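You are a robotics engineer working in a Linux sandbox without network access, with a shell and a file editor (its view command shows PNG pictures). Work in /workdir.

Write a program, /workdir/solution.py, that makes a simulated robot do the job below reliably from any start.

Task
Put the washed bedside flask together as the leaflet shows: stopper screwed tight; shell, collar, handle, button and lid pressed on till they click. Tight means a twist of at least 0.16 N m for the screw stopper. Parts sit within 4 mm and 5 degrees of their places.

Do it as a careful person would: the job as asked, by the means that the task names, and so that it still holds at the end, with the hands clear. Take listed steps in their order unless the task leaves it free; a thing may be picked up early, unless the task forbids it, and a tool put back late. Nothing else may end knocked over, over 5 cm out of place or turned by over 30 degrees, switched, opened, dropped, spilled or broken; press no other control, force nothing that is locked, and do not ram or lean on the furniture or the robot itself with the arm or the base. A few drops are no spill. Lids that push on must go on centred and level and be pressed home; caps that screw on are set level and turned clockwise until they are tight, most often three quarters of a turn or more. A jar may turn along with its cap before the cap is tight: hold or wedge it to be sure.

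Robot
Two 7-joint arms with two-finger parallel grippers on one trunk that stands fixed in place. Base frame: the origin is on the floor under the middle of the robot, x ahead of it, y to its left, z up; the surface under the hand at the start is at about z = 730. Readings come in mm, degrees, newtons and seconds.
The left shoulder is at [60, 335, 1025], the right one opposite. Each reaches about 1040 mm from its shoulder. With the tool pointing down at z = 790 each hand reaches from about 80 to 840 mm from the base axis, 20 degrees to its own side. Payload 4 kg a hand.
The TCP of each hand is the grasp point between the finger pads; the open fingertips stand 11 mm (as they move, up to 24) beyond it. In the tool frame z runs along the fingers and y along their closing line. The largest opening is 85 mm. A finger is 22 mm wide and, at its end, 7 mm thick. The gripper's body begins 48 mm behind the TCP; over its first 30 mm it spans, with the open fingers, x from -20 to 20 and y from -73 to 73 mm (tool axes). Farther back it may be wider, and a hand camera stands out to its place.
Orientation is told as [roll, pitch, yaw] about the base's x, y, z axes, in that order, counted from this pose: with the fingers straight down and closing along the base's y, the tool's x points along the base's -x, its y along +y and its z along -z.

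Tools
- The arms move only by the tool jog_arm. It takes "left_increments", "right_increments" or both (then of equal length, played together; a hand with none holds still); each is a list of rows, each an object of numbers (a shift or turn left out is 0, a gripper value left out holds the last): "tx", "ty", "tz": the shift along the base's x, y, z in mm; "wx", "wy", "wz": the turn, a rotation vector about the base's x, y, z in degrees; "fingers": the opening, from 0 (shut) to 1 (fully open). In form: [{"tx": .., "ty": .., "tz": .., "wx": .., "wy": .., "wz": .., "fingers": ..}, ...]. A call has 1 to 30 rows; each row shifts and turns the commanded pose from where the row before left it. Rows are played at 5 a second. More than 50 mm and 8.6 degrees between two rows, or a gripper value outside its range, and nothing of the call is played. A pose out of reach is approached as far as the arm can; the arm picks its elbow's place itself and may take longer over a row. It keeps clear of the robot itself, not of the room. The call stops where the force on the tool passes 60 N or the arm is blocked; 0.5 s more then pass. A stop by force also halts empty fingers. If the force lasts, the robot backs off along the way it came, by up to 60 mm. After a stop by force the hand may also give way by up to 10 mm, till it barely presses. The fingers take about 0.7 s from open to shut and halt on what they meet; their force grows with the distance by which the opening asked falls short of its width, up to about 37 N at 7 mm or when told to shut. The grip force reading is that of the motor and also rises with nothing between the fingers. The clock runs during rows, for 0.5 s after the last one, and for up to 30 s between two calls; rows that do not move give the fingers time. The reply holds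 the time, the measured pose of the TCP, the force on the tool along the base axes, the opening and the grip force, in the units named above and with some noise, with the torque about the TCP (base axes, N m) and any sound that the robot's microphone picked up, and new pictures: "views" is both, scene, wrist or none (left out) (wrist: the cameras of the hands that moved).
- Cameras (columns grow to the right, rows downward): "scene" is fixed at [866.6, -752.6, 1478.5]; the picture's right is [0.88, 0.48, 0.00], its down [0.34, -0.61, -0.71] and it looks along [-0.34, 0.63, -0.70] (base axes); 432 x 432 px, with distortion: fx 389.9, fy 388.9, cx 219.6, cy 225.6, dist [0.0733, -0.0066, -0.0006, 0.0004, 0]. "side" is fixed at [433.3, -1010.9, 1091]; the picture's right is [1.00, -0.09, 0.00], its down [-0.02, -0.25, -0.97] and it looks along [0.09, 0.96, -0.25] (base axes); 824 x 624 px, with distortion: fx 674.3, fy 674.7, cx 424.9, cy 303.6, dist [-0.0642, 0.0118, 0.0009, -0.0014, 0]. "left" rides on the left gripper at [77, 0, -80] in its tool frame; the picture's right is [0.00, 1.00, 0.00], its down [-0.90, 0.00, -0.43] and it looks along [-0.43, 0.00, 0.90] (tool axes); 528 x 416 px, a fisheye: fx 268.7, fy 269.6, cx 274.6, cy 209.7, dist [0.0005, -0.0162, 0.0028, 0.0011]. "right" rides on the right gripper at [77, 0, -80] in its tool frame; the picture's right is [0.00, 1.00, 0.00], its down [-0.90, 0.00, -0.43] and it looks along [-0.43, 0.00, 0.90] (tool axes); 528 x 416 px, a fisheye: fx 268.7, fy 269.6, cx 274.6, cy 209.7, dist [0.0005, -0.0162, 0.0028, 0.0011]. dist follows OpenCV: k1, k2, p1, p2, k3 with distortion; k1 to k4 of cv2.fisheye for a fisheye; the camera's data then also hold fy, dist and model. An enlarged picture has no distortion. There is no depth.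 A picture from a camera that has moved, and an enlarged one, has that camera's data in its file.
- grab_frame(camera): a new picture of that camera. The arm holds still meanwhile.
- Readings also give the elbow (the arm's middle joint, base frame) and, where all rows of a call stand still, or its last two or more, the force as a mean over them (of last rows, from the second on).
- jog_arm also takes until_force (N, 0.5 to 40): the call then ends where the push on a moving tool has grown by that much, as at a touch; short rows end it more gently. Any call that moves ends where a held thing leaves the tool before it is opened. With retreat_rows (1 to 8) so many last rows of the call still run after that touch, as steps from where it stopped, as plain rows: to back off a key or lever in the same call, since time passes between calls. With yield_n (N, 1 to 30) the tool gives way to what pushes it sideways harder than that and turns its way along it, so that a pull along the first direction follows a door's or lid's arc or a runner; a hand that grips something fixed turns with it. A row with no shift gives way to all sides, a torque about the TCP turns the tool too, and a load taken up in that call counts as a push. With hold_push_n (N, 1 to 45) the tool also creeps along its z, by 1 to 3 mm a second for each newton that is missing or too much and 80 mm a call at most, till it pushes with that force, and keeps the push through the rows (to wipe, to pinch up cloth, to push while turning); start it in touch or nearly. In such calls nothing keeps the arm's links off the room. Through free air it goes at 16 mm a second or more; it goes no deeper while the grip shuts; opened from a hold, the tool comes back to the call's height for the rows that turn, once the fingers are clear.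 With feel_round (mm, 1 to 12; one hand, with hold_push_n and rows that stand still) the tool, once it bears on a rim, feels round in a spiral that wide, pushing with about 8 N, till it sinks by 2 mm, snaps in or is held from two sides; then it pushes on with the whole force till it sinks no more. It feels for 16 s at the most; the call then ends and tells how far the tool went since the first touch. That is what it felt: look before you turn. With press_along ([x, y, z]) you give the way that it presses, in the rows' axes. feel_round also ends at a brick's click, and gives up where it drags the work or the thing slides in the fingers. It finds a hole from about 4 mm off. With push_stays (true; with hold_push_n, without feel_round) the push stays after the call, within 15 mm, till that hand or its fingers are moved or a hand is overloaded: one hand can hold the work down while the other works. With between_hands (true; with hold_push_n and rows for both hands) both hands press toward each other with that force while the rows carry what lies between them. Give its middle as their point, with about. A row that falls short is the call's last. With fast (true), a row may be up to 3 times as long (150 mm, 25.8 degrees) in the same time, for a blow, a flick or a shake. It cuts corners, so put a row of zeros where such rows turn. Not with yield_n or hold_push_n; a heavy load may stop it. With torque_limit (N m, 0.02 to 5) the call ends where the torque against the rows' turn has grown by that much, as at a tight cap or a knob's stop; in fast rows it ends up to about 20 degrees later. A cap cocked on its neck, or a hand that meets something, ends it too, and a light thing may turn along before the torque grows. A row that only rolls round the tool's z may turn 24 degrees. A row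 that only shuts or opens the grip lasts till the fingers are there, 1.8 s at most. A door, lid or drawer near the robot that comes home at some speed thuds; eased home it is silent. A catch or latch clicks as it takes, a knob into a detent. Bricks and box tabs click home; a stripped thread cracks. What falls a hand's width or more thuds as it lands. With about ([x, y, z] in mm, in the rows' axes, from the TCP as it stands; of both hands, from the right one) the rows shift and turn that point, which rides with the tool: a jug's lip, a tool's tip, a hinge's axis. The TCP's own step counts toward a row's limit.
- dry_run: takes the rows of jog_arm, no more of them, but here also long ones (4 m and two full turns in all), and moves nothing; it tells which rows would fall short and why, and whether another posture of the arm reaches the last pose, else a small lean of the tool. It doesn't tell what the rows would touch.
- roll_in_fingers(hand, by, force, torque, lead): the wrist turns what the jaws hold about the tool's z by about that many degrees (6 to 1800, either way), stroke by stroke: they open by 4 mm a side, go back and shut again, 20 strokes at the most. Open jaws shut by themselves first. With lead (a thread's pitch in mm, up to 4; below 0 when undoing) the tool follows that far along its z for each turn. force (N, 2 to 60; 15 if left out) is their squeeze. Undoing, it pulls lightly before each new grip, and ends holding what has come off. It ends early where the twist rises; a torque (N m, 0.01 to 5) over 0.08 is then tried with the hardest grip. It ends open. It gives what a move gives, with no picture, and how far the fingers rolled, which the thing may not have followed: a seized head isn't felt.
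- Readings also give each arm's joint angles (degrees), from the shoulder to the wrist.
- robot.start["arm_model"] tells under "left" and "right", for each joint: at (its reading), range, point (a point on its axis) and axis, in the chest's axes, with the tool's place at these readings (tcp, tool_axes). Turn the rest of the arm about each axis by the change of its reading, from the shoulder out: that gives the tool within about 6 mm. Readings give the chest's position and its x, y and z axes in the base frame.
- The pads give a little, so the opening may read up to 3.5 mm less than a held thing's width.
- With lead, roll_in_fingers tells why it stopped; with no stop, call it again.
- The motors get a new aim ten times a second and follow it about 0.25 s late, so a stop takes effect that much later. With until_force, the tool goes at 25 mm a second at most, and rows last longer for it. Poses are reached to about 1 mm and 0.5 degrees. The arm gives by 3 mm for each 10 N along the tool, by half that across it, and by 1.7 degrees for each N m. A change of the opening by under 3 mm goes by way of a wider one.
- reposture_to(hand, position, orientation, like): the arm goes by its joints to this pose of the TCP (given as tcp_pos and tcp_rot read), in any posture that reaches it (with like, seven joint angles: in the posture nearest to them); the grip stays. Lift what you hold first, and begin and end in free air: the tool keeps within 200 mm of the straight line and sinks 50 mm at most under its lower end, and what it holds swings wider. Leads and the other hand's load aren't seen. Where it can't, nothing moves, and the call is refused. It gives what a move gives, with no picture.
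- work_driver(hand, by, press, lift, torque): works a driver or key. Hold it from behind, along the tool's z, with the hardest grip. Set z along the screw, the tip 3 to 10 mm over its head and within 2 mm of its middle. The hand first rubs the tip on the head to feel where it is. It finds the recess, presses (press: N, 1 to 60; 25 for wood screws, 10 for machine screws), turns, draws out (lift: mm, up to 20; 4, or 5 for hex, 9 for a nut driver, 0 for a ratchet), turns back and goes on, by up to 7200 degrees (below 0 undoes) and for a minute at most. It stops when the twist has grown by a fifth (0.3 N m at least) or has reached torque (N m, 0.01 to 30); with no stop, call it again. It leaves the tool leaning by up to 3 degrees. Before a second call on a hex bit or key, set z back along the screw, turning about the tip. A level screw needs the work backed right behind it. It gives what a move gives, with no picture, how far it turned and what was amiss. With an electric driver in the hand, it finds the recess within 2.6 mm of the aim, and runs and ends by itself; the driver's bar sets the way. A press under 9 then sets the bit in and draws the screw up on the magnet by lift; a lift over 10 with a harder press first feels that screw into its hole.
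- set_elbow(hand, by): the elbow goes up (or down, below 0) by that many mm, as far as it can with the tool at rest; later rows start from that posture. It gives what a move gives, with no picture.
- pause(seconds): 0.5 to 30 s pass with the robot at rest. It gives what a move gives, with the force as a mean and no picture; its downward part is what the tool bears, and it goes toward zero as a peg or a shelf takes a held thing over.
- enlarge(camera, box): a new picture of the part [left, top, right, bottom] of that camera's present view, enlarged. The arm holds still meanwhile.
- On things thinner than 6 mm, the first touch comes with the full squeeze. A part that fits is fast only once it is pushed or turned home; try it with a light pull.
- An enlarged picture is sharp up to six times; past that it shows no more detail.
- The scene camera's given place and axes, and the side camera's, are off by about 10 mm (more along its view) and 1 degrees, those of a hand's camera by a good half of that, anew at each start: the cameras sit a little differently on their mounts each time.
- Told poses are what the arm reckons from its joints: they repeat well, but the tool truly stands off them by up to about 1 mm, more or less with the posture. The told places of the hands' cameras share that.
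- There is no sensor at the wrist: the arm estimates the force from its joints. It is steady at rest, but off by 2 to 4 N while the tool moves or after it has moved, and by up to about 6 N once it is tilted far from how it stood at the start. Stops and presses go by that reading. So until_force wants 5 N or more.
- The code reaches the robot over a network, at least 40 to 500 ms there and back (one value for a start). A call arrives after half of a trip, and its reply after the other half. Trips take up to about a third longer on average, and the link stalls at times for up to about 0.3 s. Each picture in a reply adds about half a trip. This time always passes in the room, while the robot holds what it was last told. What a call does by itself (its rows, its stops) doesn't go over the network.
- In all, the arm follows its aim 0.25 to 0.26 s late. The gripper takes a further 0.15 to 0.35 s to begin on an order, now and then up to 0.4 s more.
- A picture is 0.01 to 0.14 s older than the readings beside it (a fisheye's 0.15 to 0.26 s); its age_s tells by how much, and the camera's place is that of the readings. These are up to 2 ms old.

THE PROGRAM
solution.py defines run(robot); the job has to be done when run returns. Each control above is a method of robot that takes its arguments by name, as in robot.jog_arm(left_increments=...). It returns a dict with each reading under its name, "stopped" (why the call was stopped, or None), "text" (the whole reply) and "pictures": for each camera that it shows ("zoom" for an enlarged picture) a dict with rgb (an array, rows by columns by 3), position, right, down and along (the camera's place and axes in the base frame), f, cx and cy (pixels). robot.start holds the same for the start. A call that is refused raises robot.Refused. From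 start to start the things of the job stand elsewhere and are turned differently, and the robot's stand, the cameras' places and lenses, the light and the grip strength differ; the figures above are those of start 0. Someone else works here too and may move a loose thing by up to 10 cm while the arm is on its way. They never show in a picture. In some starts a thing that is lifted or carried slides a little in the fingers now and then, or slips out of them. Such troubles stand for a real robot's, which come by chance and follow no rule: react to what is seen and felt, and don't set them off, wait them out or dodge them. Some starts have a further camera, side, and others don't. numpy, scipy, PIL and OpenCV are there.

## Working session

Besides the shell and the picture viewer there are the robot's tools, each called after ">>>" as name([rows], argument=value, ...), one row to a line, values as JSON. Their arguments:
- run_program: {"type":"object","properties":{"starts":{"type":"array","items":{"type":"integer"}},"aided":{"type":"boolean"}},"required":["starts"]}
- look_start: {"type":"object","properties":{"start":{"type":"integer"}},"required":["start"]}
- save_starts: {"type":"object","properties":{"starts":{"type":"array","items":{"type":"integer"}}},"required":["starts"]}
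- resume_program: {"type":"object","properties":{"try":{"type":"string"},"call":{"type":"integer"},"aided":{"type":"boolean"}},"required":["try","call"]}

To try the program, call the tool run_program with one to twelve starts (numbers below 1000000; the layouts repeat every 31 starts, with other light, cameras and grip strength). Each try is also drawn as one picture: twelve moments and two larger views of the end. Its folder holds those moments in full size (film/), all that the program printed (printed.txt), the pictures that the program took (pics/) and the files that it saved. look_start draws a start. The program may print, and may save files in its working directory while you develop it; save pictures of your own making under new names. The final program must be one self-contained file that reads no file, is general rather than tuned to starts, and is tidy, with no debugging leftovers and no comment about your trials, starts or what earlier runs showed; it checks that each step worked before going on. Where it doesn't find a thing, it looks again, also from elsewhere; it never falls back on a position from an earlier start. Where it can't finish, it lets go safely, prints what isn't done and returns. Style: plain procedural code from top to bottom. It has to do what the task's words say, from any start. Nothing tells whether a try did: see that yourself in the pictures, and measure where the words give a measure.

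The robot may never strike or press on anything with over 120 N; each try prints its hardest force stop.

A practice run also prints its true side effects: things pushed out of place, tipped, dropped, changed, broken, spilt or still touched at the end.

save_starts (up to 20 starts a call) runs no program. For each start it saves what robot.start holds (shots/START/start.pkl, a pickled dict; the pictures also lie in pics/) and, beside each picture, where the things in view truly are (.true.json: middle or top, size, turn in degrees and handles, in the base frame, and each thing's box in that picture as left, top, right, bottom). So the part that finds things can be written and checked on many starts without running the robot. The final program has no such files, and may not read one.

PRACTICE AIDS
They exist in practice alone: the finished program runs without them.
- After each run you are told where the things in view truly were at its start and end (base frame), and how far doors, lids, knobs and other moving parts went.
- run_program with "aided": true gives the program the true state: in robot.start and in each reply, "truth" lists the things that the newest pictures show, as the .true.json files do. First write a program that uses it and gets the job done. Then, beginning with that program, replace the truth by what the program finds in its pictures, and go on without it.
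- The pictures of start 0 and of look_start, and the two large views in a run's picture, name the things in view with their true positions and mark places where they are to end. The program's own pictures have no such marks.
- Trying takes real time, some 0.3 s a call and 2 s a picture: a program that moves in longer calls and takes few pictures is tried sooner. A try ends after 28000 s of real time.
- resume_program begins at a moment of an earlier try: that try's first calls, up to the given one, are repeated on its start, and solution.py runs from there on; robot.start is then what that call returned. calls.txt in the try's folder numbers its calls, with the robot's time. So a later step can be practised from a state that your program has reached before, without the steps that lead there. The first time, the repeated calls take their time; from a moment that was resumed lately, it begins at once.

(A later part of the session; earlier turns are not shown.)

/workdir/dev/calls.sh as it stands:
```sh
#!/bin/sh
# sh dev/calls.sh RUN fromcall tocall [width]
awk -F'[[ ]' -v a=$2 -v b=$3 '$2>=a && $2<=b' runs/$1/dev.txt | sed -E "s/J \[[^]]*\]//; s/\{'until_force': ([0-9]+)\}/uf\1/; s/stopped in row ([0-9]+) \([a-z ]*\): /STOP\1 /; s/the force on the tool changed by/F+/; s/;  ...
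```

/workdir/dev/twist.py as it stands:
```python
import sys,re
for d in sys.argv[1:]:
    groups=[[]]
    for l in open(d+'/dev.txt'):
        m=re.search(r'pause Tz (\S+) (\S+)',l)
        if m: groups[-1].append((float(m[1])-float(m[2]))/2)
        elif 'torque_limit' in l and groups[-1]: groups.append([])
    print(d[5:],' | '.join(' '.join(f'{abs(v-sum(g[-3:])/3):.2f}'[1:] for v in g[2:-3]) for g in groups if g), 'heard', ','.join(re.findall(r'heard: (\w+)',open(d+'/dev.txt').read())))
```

>>> run_program(starts=[113,109,93,94,96,98,100,103])

```text
start 113: the program ran to its end; ended at 774 s after 347 calls; force stops 0; side effects: none; picture: runs/035_start113/film.png
truly, at the start (base frame, mm): flask foot middle [497.0, 271.0, 741.0], turned 49.0 degrees; rubber cushion middle [652.0, -119.0, 742.0], turned -94.0 degrees; glass liner middle [590.0, 199.0, 811.0], turned -92.0 degrees; cork spacer middle [731.0, 161.0, 740.0], turned -61.0 degrees; neck seal middle [457.0, -12.0, 737.0], turned -176.0 degrees; tea strainer middle [704.0, -59.0, 764.0], turned -40.0 degrees; steel shell middle [448.0, 134.0, 805.0], turned -145.0 degrees; spout collar middle [586.0, 36.0, 762.0], turned -38.0 degrees; flask handle middle [786.0, -104.0, 788.0], turned -180.0 degrees; screw stopper middle [551.0, -71.0, 747.0], turned -155.0 degrees; pour button middle [828.0, 33.0, 741.0], turned 160.0 degrees; steel lid middle [851.0, -218.0, 753.0], turned 142.0 degrees; door lever middle [644.0, 801.0, 1021.0], turned to -0.0 degrees (shut 0.0, open 40.0); room light switch rocker middle [874.0, 520.0, 1243.0], turned to 7.0 degrees (shut -7.0, open 7.0)
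truly, at the end (base frame, mm): flask foot middle [498.0, 273.0, 741.0], turned 50.0 degrees; rubber cushion middle [497.0, 273.0, 754.0], turned -169.0 degrees; glass liner middle [498.0, 273.0, 847.0], turned -91.0 degrees; cork spacer middle [498.0, 273.0, 897.0], turned -49.0 degrees; neck seal middle [498.0, 273.0, 925.0], turned -146.0 degrees; tea strainer middle [498.0, 273.0, 922.0], turned -11.0 degrees; steel shell middle [498.0, 273.0, 817.0], turned -125.0 degrees; spout collar middle [495.0, 275.0, 914.0], turned 135.0 degrees; flask handle middle [453.0, 317.0, 865.0], turned 135.0 degrees; screw stopper middle [498.0, 273.0, 955.0], turned 40.0 degrees; pour button middle [498.0, 273.0, 973.0], turned 161.0 degrees; steel lid middle [498.0, 273.0, 970.0], turned -161.0 degrees; door lever middle [644.0, 801.0, 1021.0], turned to -0.0 degrees (shut 0.0, open 40.0)
truly, parts that move: door lever turns from 0 (shut) to 40 (open) degrees: -0 at the start, -0 to -0 on the way, -0 at the end; room light switch rocker turns from -7 (shut) to 7 (open) degrees: 7 at the start, 7 to 7 on the way, 7 at the end
strainer: the arm does not reach its aim
strainer: the arm does not reach its aim
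lid: it has slid in the fingers
The flask is put together.

start 109: the program ran to its end; ended at 838 s after 424 calls; force stops 0; side effects: none; picture: runs/035_start109/film.png
truly, at the start (base frame, mm): flask foot middle [625.0, 9.0, 741.0], turned -156.0 degrees; rubber cushion middle [388.0, -48.0, 742.0], turned -84.0 degrees; glass liner middle [563.0, 178.0, 811.0], turned 149.0 degrees; cork spacer middle [680.0, 97.0, 740.0], turned -46.0 degrees; neck seal middle [385.0, 125.0, 737.0], turned -36.0 degrees; tea strainer middle [445.0, -98.0, 764.0], turned 167.0 degrees; steel shell middle [487.0, 53.0, 805.0], turned 99.0 degrees; spout collar middle [850.0, -192.0, 762.0], turned -107.0 degrees; flask handle middle [595.0, -251.0, 788.0], turned -99.0 degrees; screw stopper middle [537.0, -133.0, 747.0], turned 127.0 degrees; pour button middle [520.0, -50.0, 741.0], turned -90.0 degrees; steel lid middle [649.0, -150.0, 753.0], turned 84.0 degrees; leaflet middle [847.0, 187.0, 863.0], turned -34.0 degrees
truly, at the end (base frame, mm): flask foot middle [605.0, -59.0, 741.0], turned -157.0 degrees; rubber cushion middle [605.0, -60.0, 754.0], turned -100.0 degrees; glass liner middle [605.0, -60.0, 847.0], turned 146.0 degrees; cork spacer middle [605.0, -60.0, 897.0], turned -78.0 degrees; neck seal middle [605.0, -60.0, 925.0], turned -66.0 degrees; tea strainer middle [605.0, -59.0, 922.0], turned 175.0 degrees; steel shell middle [605.0, -59.0, 817.0], turned 86.0 degrees; spout collar middle [605.0, -63.0, 914.0], turned -90.0 degrees; flask handle middle [604.0, -123.0, 865.0], turned -90.0 degrees; screw stopper middle [605.0, -59.0, 955.0], turned -39.0 degrees; pour button middle [605.0, -59.0, 973.0], turned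 -90.0 degrees; steel lid middle [605.0, -59.0, 970.0], turned 69.0 degrees; door lever middle [609.0, 695.0, 1021.0], turned to -0.0 degrees (shut 0.0, open 40.0); room light switch rocker middle [838.0, 414.0, 1243.0], turned to 7.0 degrees (shut -7.0, open 7.0)
truly, parts that move: room light switch rocker turns from -7 (shut) to 7 (open) degrees: 7 at the start, 7 to 7 on the way, 7 at the end; door lever turns from 0 (shut) to 40 (open) degrees: -0 at the start, -0 to -0 on the way, -0 at the end
shell: stopped in row 8 (right hand): the held thing left the tool; the commanded pose is 
spacer: stopped in row 8 (left hand): the held thing left the tool; the commanded pose is 
collar: it is turned differently
The flask is put together.

start 93: the program ran to its end; ended at 532 s after 169 calls; force stops 0; side effects: vac shell on the floor; picture: runs/035_start93/film.png
truly, at the start (base frame, mm): flask foot middle [603.0, 11.0, 741.0], turned -55.0 degrees; rubber cushion middle [767.0, -94.0, 742.0], turned -24.0 degrees; glass liner middle [582.0, 141.0, 811.0], turned -177.0 degrees; cork spacer middle [412.0, -63.0, 740.0], turned 27.0 degrees; neck seal middle [345.0, 14.0, 737.0], turned -108.0 degrees; tea strainer middle [684.0, -331.0, 764.0], turned 74.0 degrees; steel shell middle [451.0, 81.0, 805.0], turned -143.0 degrees; spout collar middle [629.0, -159.0, 762.0], turned -119.0 degrees; flask handle middle [771.0, -329.0, 788.0], turned 112.0 degrees; screw stopper middle [371.0, -139.0, 747.0], turned 52.0 degrees; pour button middle [797.0, -410.0, 741.0], turned -94.0 degrees; steel lid middle [842.0, -189.0, 753.0], turned -145.0 degrees
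truly, at the end (base frame, mm): flask foot middle [529.0, -42.0, 741.0], turned -55.0 degrees; rubber cushion middle [529.0, -42.0, 754.0], turned -25.0 degrees; glass liner middle [582.0, 141.0, 811.0], turned -177.0 degrees; cork spacer middle [412.0, -63.0, 740.0], turned 27.0 degrees; neck seal middle [345.0, 14.0, 737.0], turned -108.0 degrees; tea strainer middle [684.0, -331.0, 764.0], turned 74.0 degrees; steel shell middle [-8.0, 611.0, 36.0], turned -23.0 degrees; spout collar middle [629.0, -159.0, 762.0], turned -119.0 degrees; flask handle middle [771.0, -329.0, 788.0], turned 112.0 degrees; screw stopper middle [371.0, -139.0, 747.0], turned 52.0 degrees; pour button middle [797.0, -410.0, 741.0], turned -94.0 degrees; steel lid middle [842.0, -189.0, 753.0], turned -145.0 degrees; door lever middle [609.0, 625.0, 1021.0], turned to -0.0 degrees (shut 0.0, open 40.0); door middle [404.0, 829.0, 999.0], turned to 0.0 degrees (shut 0.0, open 100.0); room light switch rocker middle [838.0, 343.0, 1243.0], turned to 7.0 degrees (shut -7.0, open 7.0)
truly, parts that move: room light switch rocker turns from -7 (shut) to 7 (open) degrees: 7 at the start, 7 to 7 on the way, 7 at the end; door lever turns from 0 (shut) to 40 (open) degrees: -0 at the start, -0 to -0 on the way, -0 at the end; door turns from 0 (shut) to 100 (open) degrees: 0 at the start, 0 to 0 on the way, 0 at the end
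shell: stopped in row 16 (right hand): the held thing left the tool; the commanded pose is
shell: the shell is nowhere to be seen
shell: the shell is nowhere to be seen
shell: the shell is nowhere to be seen
Not done: fit the shell, fit the liner, fit the spacer, fit the seal, fit the collar, fast

start 94: the program ran to its end; ended at 794 s after 370 calls; force stops 0; side effects: none; picture: runs/035_start94/film.png
truly, at the start (base frame, mm): flask foot middle [565.0, 37.0, 741.0], turned -175.0 degrees; rubber cushion middle [601.0, 151.0, 742.0], turned 59.0 degrees; glass liner middle [480.0, -188.0, 811.0], turned 25.0 degrees; cork spacer middle [605.0, -177.0, 740.0], turned 55.0 degrees; neck seal middle [271.0, -4.0, 737.0], turned 100.0 degrees; tea strainer middle [840.0, -101.0, 764.0], turned 37.0 degrees; steel shell middle [376.0, -38.0, 805.0], turned 36.0 degrees; spout collar middle [694.0, -325.0, 762.0], turned 109.0 degrees; flask handle middle [549.0, -107.0, 788.0], turned 46.0 degrees; screw stopper middle [731.0, -192.0, 747.0], turned -24.0 degrees; pour button middle [444.0, 33.0, 741.0], turned -69.0 degrees; steel lid middle [814.0, -390.0, 753.0], turned 68.0 degrees
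truly, at the end (base frame, mm): flask foot middle [564.0, 36.0, 741.0], turned -175.0 degrees; rubber cushion middle [564.0, 36.0, 754.0], turned 44.0 degrees; glass liner middle [564.0, 36.0, 847.0], turned 85.0 degrees; cork spacer middle [564.0, 36.0, 897.0], turned 70.0 degrees; neck seal middle [564.0, 36.0, 925.0], turned 127.0 degrees; tea strainer middle [564.0, 36.0, 922.0], turned 54.0 degrees; steel shell middle [564.0, 36.0, 817.0], turned 51.0 degrees; spout collar middle [563.0, 40.0, 914.0], turned 102.0 degrees; flask handle middle [551.0, 98.0, 865.0], turned 101.0 degrees; screw stopper middle [564.0, 36.0, 955.0], turned 143.0 degrees; pour button middle [564.0, 36.0, 973.0], turned -69.0 degrees; steel lid middle [564.0, 36.0, 970.0], turned 113.0 degrees; door lever middle [609.0, 625.0, 1021.0], turned to -0.0 degrees (shut 0.0, open 40.0); door middle [404.0, 829.0, 999.0], turned to 0.0 degrees (shut 0.0, open 100.0); room light switch rocker middle [838.0, 343.0, 1243.0], turned to 7.0 degrees (shut -7.0, open 7.0)
truly, parts that move: room light switch rocker turns from -7 (shut) to 7 (open) degrees: 7 at the start, 7 to 7 on the way, 7 at the end; door lever turns from 0 (shut) to 40 (open) degrees: -0 at the start, -0 to -0 on the way, -0 at the end; door turns from 0 (shut) to 100 (open) degrees: 0 at the start, 0 to 0 on the way, 0 at the end
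seal: it is not where it was
collar: it is turned differently
stopper: stopped in row 11 (right hand): the held thing left the tool; the commanded pose 
The flask is put together.

start 96: the program ran to its end; ended at 906 s after 420 calls; force stops 0; side effects: none; picture: runs/035_start96/film.png
truly, at the start (base frame, mm): flask foot middle [387.0, 52.0, 741.0], turned -85.0 degrees; rubber cushion middle [288.0, 59.0, 742.0], turned 80.0 degrees; glass liner middle [515.0, 297.0, 811.0], turned 74.0 degrees; cork spacer middle [306.0, 170.0, 740.0], turned -133.0 degrees; neck seal middle [294.0, 288.0, 737.0], turned -132.0 degrees; tea strainer middle [285.0, -31.0, 764.0], turned 175.0 degrees; steel shell middle [524.0, 101.0, 805.0], turned -26.0 degrees; spout collar middle [464.0, -85.0, 762.0], turned 70.0 degrees; flask handle middle [396.0, -240.0, 788.0], turned -104.0 degrees; screw stopper middle [337.0, -149.0, 747.0], turned 84.0 degrees; pour button middle [486.0, 198.0, 741.0], turned 156.0 degrees; steel lid middle [257.0, -124.0, 753.0], turned 21.0 degrees; shampoo bottle middle [440.0, -405.0, 794.0], turned -85.0 degrees; leaflet middle [717.0, 81.0, 863.0], turned -88.0 degrees; shower gel bottle middle [310.0, -400.0, 794.0], turned -87.0 degrees; drip dish middle [535.0, -465.0, 739.0], turned -88.0 degrees
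truly, at the end (base frame, mm): flask foot middle [385.0, 56.0, 741.0], turned -85.0 degrees; rubber cushion middle [385.0, 55.0, 754.0], turned 65.0 degrees; glass liner middle [384.0, 56.0, 847.0], turned 42.0 degrees; cork spacer middle [384.0, 56.0, 897.0], turned -146.0 degrees; neck seal middle [385.0, 56.0, 925.0], turned -147.0 degrees; tea strainer middle [384.0, 56.0, 922.0], turned 175.0 degrees; steel shell middle [385.0, 56.0, 817.0], turned -174.0 degrees; spout collar middle [386.0, 52.0, 914.0], turned -72.0 degrees; flask handle middle [404.0, -5.0, 865.0], turned -75.0 degrees; screw stopper middle [385.0, 56.0, 955.0], turned -81.0 degrees; pour button middle [385.0, 56.0, 973.0], turned 40.0 degrees; steel lid middle [385.0, 56.0, 970.0], turned 51.0 degrees; shampoo bottle middle [440.0, -405.0, 794.0], turned -85.0 degrees; conditioner bottle middle [315.0, -490.0, 794.0], turned -96.0 degrees; shower gel bottle middle [310.0, -400.0, 794.0], turned -87.0 degrees; drip dish middle [535.0, -465.0, 739.0], turned -88.0 degrees
truly, parts that move: room light switch rocker turns from -7 (shut) to 7 (open) degrees: 7 at the start, 7 to 7 on the way, 7 at the end
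shell: stopped in row 12 (left hand): the held thing left the tool; the commanded pose is 
button: it is not where it was
The flask is put together.

start 98: the program ran to its end; ended at 755 s after 371 calls; force stops 0; side effects: none; picture: runs/035_start98/film.png
truly, at the start (base frame, mm): flask foot middle [615.0, 46.0, 741.0], turned 125.0 degrees; rubber cushion middle [809.0, -183.0, 742.0], turned 116.0 degrees; glass liner middle [823.0, -26.0, 811.0], turned 93.0 degrees; cork spacer middle [694.0, -20.0, 740.0], turned 134.0 degrees; neck seal middle [461.0, -52.0, 737.0], turned -130.0 degrees; tea strainer middle [716.0, -158.0, 764.0], turned 92.0 degrees; steel shell middle [586.0, 170.0, 805.0], turned 28.0 degrees; spout collar middle [732.0, 98.0, 762.0], turned 46.0 degrees; flask handle middle [591.0, -125.0, 788.0], turned -66.0 degrees; screw stopper middle [664.0, -232.0, 747.0], turned -12.0 degrees; pour button middle [652.0, -87.0, 741.0], turned -50.0 degrees; steel lid middle [805.0, -302.0, 753.0], turned 59.0 degrees
truly, at the end (base frame, mm): flask foot middle [526.0, 32.0, 741.0], turned 108.0 degrees; rubber cushion middle [527.0, 32.0, 754.0], turned 159.0 degrees; glass liner middle [526.0, 31.0, 847.0], turned 106.0 degrees; cork spacer middle [526.0, 31.0, 897.0], turned 147.0 degrees; neck seal middle [526.0, 32.0, 925.0], turned -117.0 degrees; tea strainer middle [526.0, 32.0, 922.0], turned 122.0 degrees; steel shell middle [526.0, 32.0, 817.0], turned 12.0 degrees; spout collar middle [527.0, 28.0, 914.0], turned -77.0 degrees; flask handle middle [541.0, -29.0, 865.0], turned -76.0 degrees; screw stopper middle [526.0, 32.0, 955.0], turned -163.0 degrees; pour button middle [526.0, 32.0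, 973.0], turned -35.0 degrees; steel lid middle [526.0, 32.0, 970.0], turned 88.0 degrees; door lever middle [679.0, 695.0, 1021.0], turned to -0.0 degrees (shut 0.0, open 40.0)
truly, parts that move: room light switch rocker turns from -7 (shut) to 7 (open) degrees: 7 at the start, 7 to 7 on the way, 7 at the end; door lever turns from 0 (shut) to 40 (open) degrees: -0 at the start, -0 to -0 on the way, -0 at the end
cushion: it is not where it was
collar: it has slid in the fingers
The flask is put together.

start 100: the program ran to its end; ended at 763 s after 373 calls; force stops 0; side effects: none; picture: runs/035_start100/film.png
truly, at the start (base frame, mm): flask foot middle [325.0, -157.0, 741.0], turned -137.0 degrees; rubber cushion middle [387.0, 168.0, 742.0], turned 54.0 degrees; glass liner middle [338.0, 14.0, 811.0], turned -37.0 degrees; cork spacer middle [452.0, 44.0, 740.0], turned -54.0 degrees; neck seal middle [307.0, 126.0, 737.0], turned 22.0 degrees; tea strainer middle [481.0, -305.0, 764.0], turned 31.0 degrees; steel shell middle [614.0, 112.0, 805.0], turned -126.0 degrees; spout collar middle [363.0, -294.0, 762.0], turned 43.0 degrees; flask handle middle [453.0, -412.0, 788.0], turned -36.0 degrees; screw stopper middle [492.0, -117.0, 747.0], turned -165.0 degrees; pour button middle [550.0, -47.0, 741.0], turned -146.0 degrees; steel lid middle [383.0, -441.0, 753.0], turned 3.0 degrees; leaflet middle [738.0, -197.0, 863.0], turned -96.0 degrees; shampoo bottle middle [490.0, -555.0, 794.0], turned -85.0 degrees; shower gel bottle middle [360.0, -550.0, 794.0], turned -87.0 degrees
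truly, at the end (base frame, mm): flask foot middle [397.0, -156.0, 741.0], turned -136.0 degrees; rubber cushion middle [398.0, -156.0, 754.0], turned 25.0 degrees; glass liner middle [397.0, -156.0, 847.0], turned -37.0 degrees; cork spacer middle [397.0, -155.0, 897.0], turned -68.0 degrees; neck seal middle [397.0, -156.0, 925.0], turned -7.0 degrees; tea strainer middle [398.0, -155.0, 922.0], turned 62.0 degrees; steel shell middle [397.0, -156.0, 817.0], turned -155.0 degrees; spout collar middle [397.0, -160.0, 914.0], turned -90.0 degrees; flask handle middle [397.0, -219.0, 865.0], turned -91.0 degrees; screw stopper middle [397.0, -156.0, 955.0], turned 15.0 degrees; pour button middle [397.0, -156.0, 973.0], turned -146.0 degrees; steel lid middle [397.0, -156.0, 970.0], turned 44.0 degrees; shampoo bottle middle [490.0, -555.0, 794.0], turned -85.0 degrees; shower gel bottle middle [360.0, -550.0, 794.0], turned -87.0 degrees; conditioner bottle middle [365.0, -640.0, 794.0], turned -96.0 degrees; drip dish middle [585.0, -615.0, 739.0], turned -88.0 degrees
collar: it is turned differently
handle: it has slid in the fingers
The flask is put together.

start 103: the program ran to its end; ended at 677 s after 330 calls; force stops 0; side effects: none; picture: runs/035_start103/film.png
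truly, at the start (base frame, mm): flask foot middle [514.0, -17.0, 741.0], turned -18.0 degrees; rubber cushion middle [537.0, -168.0, 742.0], turned 56.0 degrees; glass liner middle [651.0, 78.0, 811.0], turned 36.0 degrees; cork spacer middle [663.0, -106.0, 740.0], turned -146.0 degrees; neck seal middle [318.0, 51.0, 737.0], turned 95.0 degrees; tea strainer middle [580.0, 181.0, 764.0], turned -122.0 degrees; steel shell middle [406.0, 111.0, 805.0], turned -75.0 degrees; spout collar middle [754.0, -25.0, 762.0], turned -116.0 degrees; flask handle middle [906.0, -102.0, 788.0], turned -84.0 degrees; screw stopper middle [674.0, -257.0, 747.0], turned -2.0 degrees; pour button middle [604.0, -210.0, 741.0], turned -10.0 degrees; steel lid middle [757.0, -198.0, 753.0], turned 160.0 degrees; leaflet middle [785.0, 265.0, 863.0], turned -55.0 degrees
truly, at the end (base frame, mm): flask foot middle [514.0, -17.0, 741.0], turned -18.0 degrees; rubber cushion middle [515.0, -17.0, 754.0], turned 70.0 degrees; glass liner middle [514.0, -16.0, 847.0], turned 21.0 degrees; cork spacer middle [515.0, -17.0, 897.0], turned -131.0 degrees; neck seal middle [514.0, -17.0, 925.0], turned 80.0 degrees; tea strainer middle [515.0, -17.0, 922.0], turned -137.0 degrees; steel shell middle [514.0, -17.0, 817.0], turned -91.0 degrees; spout collar middle [513.0, -21.0, 914.0], turned -105.0 degrees; flask handle middle [498.0, -78.0, 865.0], turned -106.0 degrees; screw stopper middle [514.0, -17.0, 955.0], turned -153.0 degrees; pour button middle [514.0, -17.0, 973.0], turned 5.0 degrees; steel lid middle [514.0, -17.0, 970.0], turned -170.0 degrees; door lever middle [609.0, 695.0, 1021.0], turned to -0.0 degrees (shut 0.0, open 40.0); room light switch rocker middle [838.0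, 414.0, 1243.0], turned to 7.0 degrees (shut -7.0, open 7.0)
truly, parts that move: room light switch rocker turns from -7 (shut) to 7 (open) degrees: 7 at the start, 7 to 7 on the way, 7 at the end; door lever turns from 0 (shut) to 40 (open) degrees: -0 at the start, -0 to -0 on the way, -0 at the end
The flask is put together.
```

View /workdir/runs/035_start93/film.png

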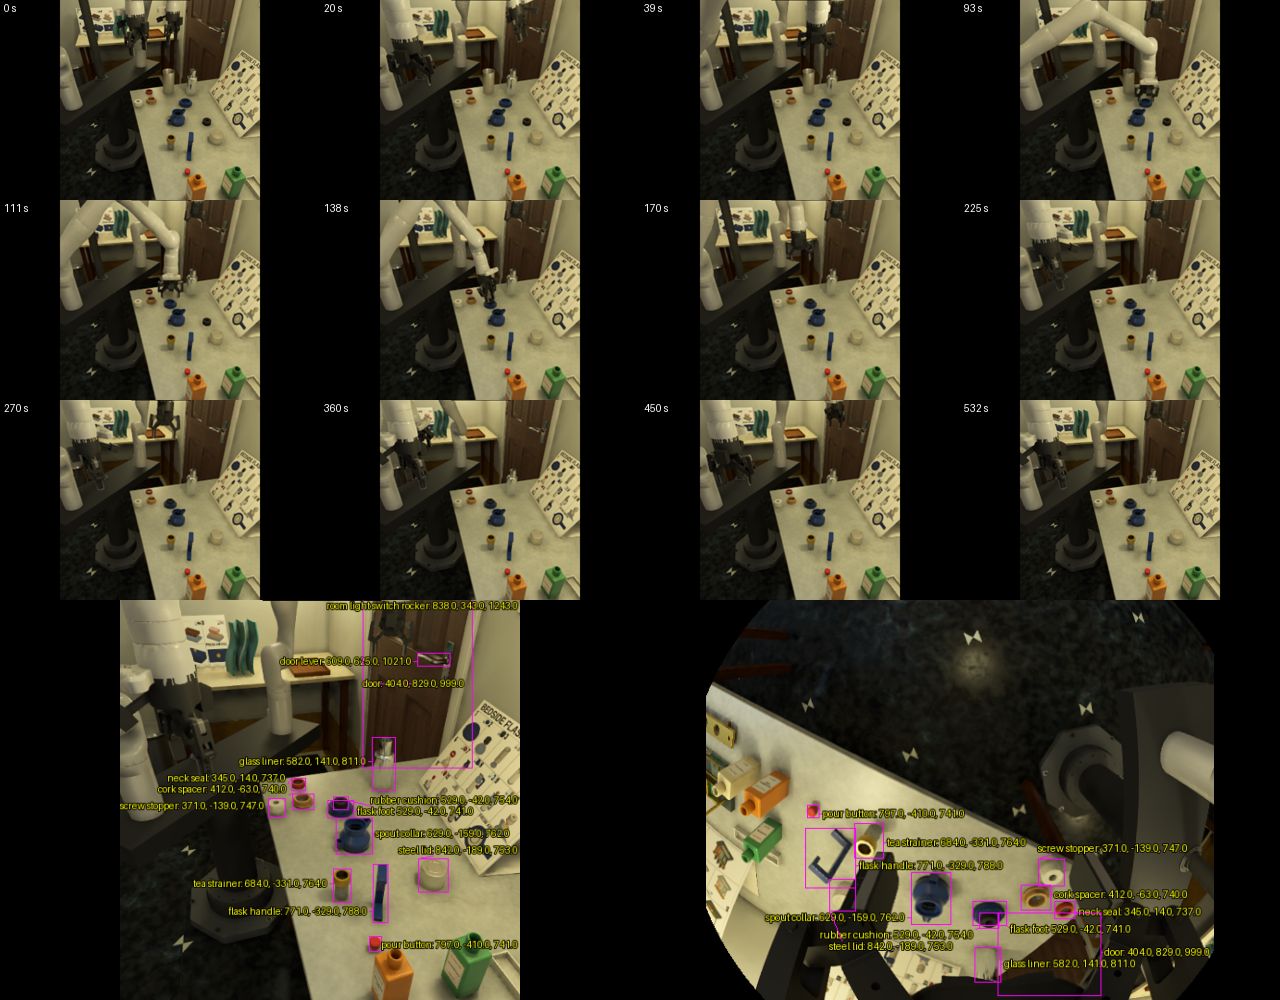

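```bash
cd /workdir; cp -r src src_035; grep -n "left the tool" runs/035_start*/dev.txt | cut -c1-250; python dev/twist.py runs/035_start* | cut -c1-220
```

```text
runs/035_start109/dev.txt:86:[62 145s]     jog r 16  [486.5, 53.3, 1003.0] [-0.7, 0.0, 134.8] F [0.3, -0.5, 2.0] Tz -0.16 op 59.2 0.1 J [ 50  38  17  61 -11  82 -80] stopped in row 8 (right hand): the held thing left the tool; the commanded pose is n
runs/035_start109/dev.txt:87:[62 145s] TROUBLE shell: stopped in row 8 (right hand): the held thing left the tool; the commanded pose is now the measured one
runs/035_start109/dev.txt:142:[115 260s]     jog l 13  [600.8, 39.5, 915.4] [-0.2, 10.1, 110.1] F [-0.4, 0.0, 1.9] Tz -0.23 op 45.6 0.1 J [22 42 -4 70 -5 61 47] stopped in row 8 (left hand): the held thing left the tool; the commanded pose is now the
runs/035_start109/dev.txt:143:[115 260s] TROUBLE spacer: stopped in row 8 (left hand): the held thing left the tool; the commanded pose is now the measured one
runs/035_start109/dev.txt:457:[417 821s]     jog r 1  [604.9, -58.3, 1018.0] [0.0, 0.4, -152.8] F [1.4, -0.3, -0.3] Tz -0.01 op 48.7 0.0 J [31 44 12 46 -8 90  5] stopped in row 1 (right hand): the held thing left the tool; the commanded pose is now t
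runs/035_start93/dev.txt:85:[61 159s]     jog r 16  [468.2, -7.6, 927.5] [-0.1, 0.0, 150.3] F [0.1, 0.9, 1.0] Tz 0.05 op 59.2 0.0 J [ 47  34  15  82 -10  65 -60] heard: thud, thud stopped in row 16 (right hand): the held thing left the tool; the comm
runs/035_start93/dev.txt:86:[61 159s] TROUBLE shell: stopped in row 16 (right hand): the held thing left the tool; the commanded pose is now the measured one
runs/035_start94/dev.txt:253:[220 492s]     jog r 20  [564.1, -112.1, 826.0] [-0.6, 0.8, -178.3] F [-0.4, 3.1, 1.7] Tz -0.07 op 0.0 33.7 J [ 30  44  12  83 -11  52 -13] stopped in row 11 (right hand): the held thing left the tool; the commanded pose 
runs/035_start94/dev.txt:254:[220 492s] TROUBLE stopper: stopped in row 11 (right hand): the held thing left the tool; the commanded pose is now the measured one
runs/035_start96/dev.txt:74:[51 123s]     jog l 14  [347.2, 34.8, 956.7] [0.2, 0.0, -133.6] F [-0.3, 0.9, -0.8] Tz 0.02 op 59.2 0.1 J [ 57  19  15 101  -6  60 -86] stopped in row 12 (left hand): the held thing left the tool; the commanded pose is now
runs/035_start96/dev.txt:75:[51 123s] TROUBLE shell: stopped in row 12 (left hand): the held thing left the tool; the commanded pose is now the measured one
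runs/035_start98/dev.txt:403:[364 739s]     jog r 1  [524.6, 30.5, 1016.6] [-0.1, -0.2, -141.6] F [0.5, 0.6, -0.4] Tz -0.04 op 60.0 0.2 J [38 41  1 52 -1 87  1] stopped in row 1 (right hand): the held thing left the tool; the commanded pose is now th
035_start100 .02 .05 .17 .16 .18 .43 .42 .45 .32 .37 .32 .48 heard snap,snap,snap,snap,snap
035_start103 .12 .32 .55 .55 .40 .52 .60 .66 .64 heard snap,snap,snap,snap,snap
035_start109 .04 .08 .09 .05 .04 .11 .09 .09 .08 .07 .20 .16 .16 .08 .15 .12 | .03 .36 .21 .28 .09 .18 .37 .19 .31 .23 .36 .29 .41 .20 .21 .38 .25 heard snap,snap,snap,snap,snap
035_start113 .08 .21 .28 .16 .18 .33 .49 .27 .25 .31 .41 .21 .19 heard snap,snap,snap,snap,snap
035_start93  heard thud,thud
035_start94 .14 .07 .57 .80 .74 .96 .97 .91 .61 heard snap,snap,snap,snap,snap
035_start96 .04 .25 .28 .23 .23 .33 .48 .48 .50 .41 .32 .40 .36 heard snap,snap,snap,snap,snap
035_start98 .04 .36 .24 .35 .12 .44 .60 .53 .56 .50 .41 .20 heard snap,snap,snap,snap,snap
```

```bash
cd /workdir && sh dev/calls.sh 035_start93 50 62 210; echo; sh dev/calls.sh 035_start109 52 63 210; echo; sh dev/calls.sh 035_start96 42 53 210
```

```text
[50 138s] jog r 10 uf6 [526.2,-41.2,784.2] [0.2,20.2,165.2] F [-1.1,-0.1,1.8] Tz 0.12 op 41.2 21.1 
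[51 139s] jog r 3 uf6 [526.3,-41.1,782.4] [0.1,20.3,165.1] F [-1.1,-1.5,4.0] Tz 0.13 op 41.2 20.9 
[52 141s] jog r 3 [526.2,-40.8,781.5] [0.5,20.0,165.3] F [-0.2,1.0,0.5] Tz 0.04 op 53.6 0.1 
[53 143s] jog r 5 [526.2,-40.9,815.7] [0.5,20.0,165.3] F [-0.2,0.5,-0.5] Tz -0.04 op 53.6 0.1 
[54 143s] SIGHT cushion ok 0.76 [529.2 -42.3 742. ] moved [-0.1 0.3 0. ] 
[54 143s] ===== shell
[54 143s] PLAN shell 0.0 right tilt 0.0 goal [529.2 -42.5 742. ] -15.0
[55 147s] jog r 12 [450.3,81.9,921.2] [0.0,-0.2,165.0] F [0.2,0.7,1.3] Tz 0.06 op 85.2 0.1 
[56 147s] SIGHT shell ok 0.71 [451.1 81.2 730. ] moved [ 0.7 -0.5 0. ] 
[57 150s] jog r 3 [451.3,81.2,904.1] [0.0,-0.2,165.0] F [0.1,1.0,0.3] Tz -0.14 op 85.2 0.1 
[58 152s] jog r 8 uf10 [451.0,81.1,865.4] [0.0,-0.2,165.0] F [0.6,0.7,1.6] Tz 0.09 op 85.2 0.1 
[59 154s] jog r 3 [450.6,81.2,865.8] [0.0,-0.2,165.0] F [-0.5,-0.2,2.5] Tz 0.13 op 71.3 43.5 
[61 159s] jog r 16 [468.2,-7.6,927.5] [-0.1,0.0,150.3] F [0.1,0.9,1.0] Tz 0.05 op 59.2 0.0 heard: thud,thud STOP16 the held thing left the tool
[61 159s] TROUBLE shell: STOP16 the held thing left the tool
[61 159s] ===== search shell
[62 161s] jog r 7 [455.7,-18.7,994.6] [-5.0,0.9,138.8] F [-0.4,0.0,1.2] Tz 0.09 op 85.2 0.2 heard: thud

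[52 129s] jog r 2 uf6 [603.0,-57.2,777.8] [0.2,0.1,120.1] F [1.4,-1.9,1.3] Tz 0.22 op 41.5 24.6 
[53 131s] jog r 3 [603.0,-57.2,778.0] [0.2,0.1,120.1] F [0.7,-1.8,1.5] Tz 0.2 op 53.6 0.0 
[54 133s] jog r 5 [602.7,-56.6,814.1] [0.2,0.1,120.1] F [0.6,0.2,-0.3] Tz 0.03 op 53.6 0.1 
[55 133s] SIGHT cushion ok 0.70 [603.2 -57.5 742. ] moved [ 0.7 -0.8 0. ] 
[55 133s] ===== shell
[55 133s] PLAN shell 0.0 right tilt 0.0 goal [602.5 -56.6 742. ] -15.0
[56 137s] jog r 11 [485.4,55.5,921.0] [-0.2,0.0,134.9] F [0.3,-1.1,0.6] Tz 0.04 op 85.2 0.2 
[57 137s] SIGHT shell ok 0.73 [486.5 53.2 730. ] moved [ 0.9 -2.4 0. ] 
[58 138s] jog r 3 [486.9,53.3,904.2] [-0.2,0.0,134.9] F [1.4,0.3,1.4] Tz 0.11 op 85.2 0.1 
[59 141s] jog r 8 uf10 [486.7,53.0,865.2] [-0.1,0.0,134.9] F [0.9,-0.5,1.9] Tz 0.24 op 85.2 0.0 
[60 143s] jog r 3 [486.4,53.1,866.2] [-0.2,0.0,134.9] F [-0.2,-1.1,1.2] Tz 0.16 op 70.7 36.6 
[62 145s] jog r 16 [486.5,53.3,1003.0] [-0.7,0.0,134.8] F [0.3,-0.5,2.0] Tz -0.16 op 59.2 0.1 STOP8 the held thing left the tool
[62 145s] TROUBLE shell: STOP8 the held thing left the tool
[62 145s] ===== search shell
[63 150s] jog r 19 [449.5,-449.5,1056.9] [0.1,-0.1,76.4] F [0.4,-0.7,1.0] Tz 0.04 op 59.2 0.1 

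[42 103s] SIGHT cushion ok 0.67 [387.2 52.2 742. ] moved [ 0.4 -0.2 0. ] 
[42 103s] ===== shell
[42 103s] PLAN shell 0.2 left tilt 0.0 goal [386.8 52.4 742. ] -15.0
[43 109s] jog r 22 [449.9,-449.7,1059.9] [0.1,0.0,53.6] F [-0.2,0.4,-2.0] Tz -0.02 op 53.5 0.0 
[44 110s] set r 0 {'by': 8.159797991785808} [449.8,-449.8,1060.1] [0.1,0.0,53.6] F [0.6,-1.0,1.3] Tz 0.15 op 53.5 0.1 
[45 114s] jog l 15 [523.0,103.2,921.1] [0.0,0.1,-119.8] F [0.6,1.5,0.4] Tz -0.07 op 85.2 0.0 
[46 114s] SIGHT shell ok 0.84 [523.3 101. 730. ] moved [ 0.4 -2.3 0. ] 
[47 116s] jog l 3 [523.4,100.7,904.0] [0.0,0.1,-119.8] F [-0.5,0.5,-0.7] Tz 0.03 op 85.2 0.0 
[48 118s] jog l 8 uf10 [523.0,101.1,865.7] [0.0,0.1,-119.8] F [-0.4,0.5,0.9] Tz -0.03 op 85.2 0.0 
[49 119s] jog l 3 [523.1,101.0,866.1] [-0.1,0.1,-120.3] F [0.0,-0.2,-0.4] Tz 0.07 op 71.2 26.0 
[51 123s] jog l 14 [347.2,34.8,956.7] [0.2,0.0,-133.6] F [-0.3,0.9,-0.8] Tz 0.02 op 59.2 0.1 STOP12 the held thing left the tool
[51 123s] TROUBLE shell: STOP12 the held thing left the tool
[51 123s] ===== search shell
[52 127s] jog l 17 [452.5,452.2,1059.4] [-0.1,-0.2,-70.5] F [1.0,-0.7,1.3] Tz -0.09 op 59.2 0.1 
[53 132s] jog r 19 [376.5,40.1,1006.0] [-4.6,0.9,149.7] F [-0.6,-0.1,-1.5] Tz -0.1 op 85.2 0.0 
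```

```bash
cd /workdir && grep -H "TROUBLE.*left the tool\|TROUBLE.*slid" runs/02[3-9]_*/dev.txt runs/03*/dev.txt | cut -c1-110
```

```text
runs/023_start0/dev.txt:[78 158s] TROUBLE liner: stopped in row 8 (left hand): the held thing left the tool; t
runs/023_start0/dev.txt:[252 508s] TROUBLE button: stopped in row 7 (right hand): the held thing left the tool
runs/023_start2/dev.txt:[171 326s] TROUBLE handle: stopped in row 9 (right hand): the held thing left the tool
runs/025_start1/dev.txt:[52 110s] TROUBLE shell: it has slid in the fingers
runs/025_start1/dev.txt:[67 136s] TROUBLE shell: it has slid in the fingers
runs/025_start1/dev.txt:[81 160s] TROUBLE shell: stopped in row 7 (left hand): the held thing left the tool; t
runs/025_start1/dev.txt:[173 368s] TROUBLE spacer: it has slid in the fingers
runs/025_start1/dev.txt:[204 422s] TROUBLE seal: it has slid in the fingers
runs/025_start20/dev.txt:[107 215s] TROUBLE seal: it has slid in the fingers
runs/025_start20/dev.txt:[138 269s] TROUBLE collar: it has slid in the fingers
runs/025_start20/dev.txt:[153 304s] TROUBLE collar: it has slid in the fingers
runs/025_start20/dev.txt:[168 339s] TROUBLE collar: it has slid in the fingers
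runs/025_start9/dev.txt:[70 148s] TROUBLE liner: it has slid in the fingers
runs/025_start9/dev.txt:[103 217s] TROUBLE spacer: it has slid in the fingers
runs/025_start9/dev.txt:[222 447s] TROUBLE stopper: it has slid in the fingers
runs/027_start10/dev.txt:[185 439s] TROUBLE handle: it has slid in the fingers
runs/027_start11/dev.txt:[487 1103s] TROUBLE button: it has slid in the fingers
runs/027_start13/dev.txt:[212 478s] TROUBLE stopper: it has slid in the fingers
runs/027_start13/dev.txt:[293 643s] TROUBLE lid: it has slid in the fingers
runs/027_start14/dev.txt:[121 299s] TROUBLE liner: it has slid in the fingers
runs/027_start14/dev.txt:[136 324s] TROUBLE liner: it has slid in the fingers
runs/027_start14/dev.txt:[150 348s] TROUBLE liner: stopped in row 7 (left hand): the held thing left the tool;
runs/027_start14/dev.txt:[237 600s] TROUBLE liner: it has slid in the fingers
runs/027_start14/dev.txt:[252 627s] TROUBLE liner: it has slid in the fingers
runs/027_start15/dev.txt:[266 633s] TROUBLE button: it has slid in the fingers
runs/027_start15/dev.txt:[280 663s] TROUBLE button: it has slid in the fingers
runs/027_start15/dev.txt:[294 694s] TROUBLE button: it has slid in the fingers
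runs/027_start15/dev.txt:[308 724s] TROUBLE button: it has slid in the fingers
runs/027_start16/dev.txt:[311 615s] TROUBLE button: stopped in row 12 (left hand): the held thing left the too
runs/028_start23/dev.txt:[352 796s] TROUBLE lid: it has slid in the fingers
runs/029_start3/dev.txt:[68 194s] TROUBLE shell drop trouble stopped in row 28 (left hand): the held thing lef
runs/029_start7/dev.txt:[149 394s] TROUBLE strainer drop trouble stopped in row 12 (right hand): the held thin
runs/030_start0/dev.txt:[46 112s] TROUBLE cushion: stopped in row 17 (right hand): the held thing left the too
runs/030_start0/dev.txt:[244 506s] TROUBLE handle: it has slid in the fingers
runs/030_start0/dev.txt:[262 540s] TROUBLE handle: it has slid in the fingers
runs/030_start0/dev.txt:[278 569s] TROUBLE handle: stopped in row 7 (right hand): the held thing left the tool
runs/030_start2/dev.txt:[35 88s] TROUBLE foot: stopped in row 12 (left hand): the held thing left the tool; th
runs/030_start2/dev.txt:[153 327s] TROUBLE cushion: stopped in row 10 (left hand): the held thing left the too
runs/030_start2/dev.txt:[289 633s] TROUBLE cushion: it has slid in the fingers
runs/030_start2/dev.txt:[303 658s] TROUBLE cushion: it has slid in the fingers
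runs/030_start24/dev.txt:[168 337s] TROUBLE handle: stopped in row 7 (left hand): the held thing left the tool
runs/030_start28/dev.txt:[52 112s] TROUBLE shell: stopped in row 7 (left hand): the held thing left the tool; 
runs/030_start30/dev.txt:[49 117s] TROUBLE cushion: stopped in row 11 (right hand): the held thing left the to
runs/030_start30/dev.txt:[158 349s] TROUBLE liner: stopped in row 7 (left hand): the held thing left the tool;
runs/030_start30/dev.txt:[262 550s] TROUBLE handle: it has slid in the fingers
runs/030_start4/dev.txt:[189 410s] TROUBLE handle: it has slid in the fingers
runs/030_start8/dev.txt:[101 202s] TROUBLE liner: stopped in row 7 (right hand): the held thing left the tool;
runs/030_start8/dev.txt:[115 224s] TROUBLE liner: it has slid in the fingers
runs/030_start8/dev.txt:[181 353s] TROUBLE collar: stopped in row 8 (right hand): the held thing left the tool
runs/031_start24/dev.txt:[132 291s] TROUBLE collar: stopped in row 10 (left hand): the held thing left the too
runs/031_start3/dev.txt:[120 300s] TROUBLE collar: stopped in row 9 (right hand): the held thing left the tool
runs/031_start8/dev.txt:[303 594s] TROUBLE button: stopped in row 11 (right hand): the held thing left the too
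runs/032_start25/dev.txt:[389 1165s] TROUBLE liner drop trouble stopped in row 8 (left hand): the held thing l
runs/033_start36/dev.txt:[83 198s] TROUBLE liner: it has slid in the fingers
runs/033_start41/dev.txt:[34 100s] TROUBLE cushion: stopped in row 12 (right hand): the held thing left the to
runs/033_start44/dev.txt:[50 139s] TROUBLE shell: it has slid in the fingers
runs/033_start44/dev.txt:[64 175s] TROUBLE shell: it has slid in the fingers
runs/033_start46/dev.txt:[206 435s] TROUBLE stopper: it has slid in the fingers
runs/033_start48/dev.txt:[270 556s] TROUBLE button: it has slid in the fingers
runs/033_start48/dev.txt:[285 582s] TROUBLE button: it has slid in the fingers
runs/033_start48/dev.txt:[300 608s] TROUBLE button: it has slid in the fingers
runs/033_start48/dev.txt:[315 634s] TROUBLE button: it has slid in the fingers
runs/033_start48/dev.txt:[330 660s] TROUBLE button: it has slid in the fingers
runs/033_start51/dev.txt:[160 369s] TROUBLE handle: it has slid in the fingers
runs/033_start51/dev.txt:[634 1181s] TROUBLE handle: stopped in row 6 (right hand): the held thing left the to
runs/033_start51/dev.txt:[3944 6495s] TROUBLE handle: stopped in row 6 (left hand): the held thing left the to
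runs/033_start59/dev.txt:[123 294s] TROUBLE collar: stopped in row 8 (right hand): the held thing left the too
runs/033_start59/dev.txt:[218 550s] TROUBLE strainer: stopped in row 9 (right hand): the held thing left the t
runs/034_start62/dev.txt:[63 147s] TROUBLE shell: it has slid in the fingers
runs/034_start82/dev.txt:[201 441s] TROUBLE handle: it has slid in the fingers
runs/034_start82/dev.txt:[278 674s] TROUBLE handle: stopped in row 8 (right hand): the held thing left the too
runs/034_start86/dev.txt:[223 482s] TROUBLE stopper: it has slid in the fingers
runs/035_start100/dev.txt:[195 435s] TROUBLE handle: it has slid in the fingers
runs/035_start109/dev.txt:[62 145s] TROUBLE shell: stopped in row 8 (right hand): the held thing left the tool
runs/035_start109/dev.txt:[115 260s] TROUBLE spacer: stopped in row 8 (left hand): the held thing left the too
runs/035_start113/dev.txt:[295 668s] TROUBLE lid: it has slid in the fingers
runs/035_start93/dev.txt:[61 159s] TROUBLE shell: stopped in row 16 (right hand): the held thing left the tool
runs/035_start94/dev.txt:[220 492s] TROUBLE stopper: stopped in row 11 (right hand): the held thing left the t
runs/035_start96/dev.txt:[51 123s] TROUBLE shell: stopped in row 12 (left hand): the held thing left the tool;
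runs/035_start98/dev.txt:[159 372s] TROUBLE collar: it has slid in the fingers
```

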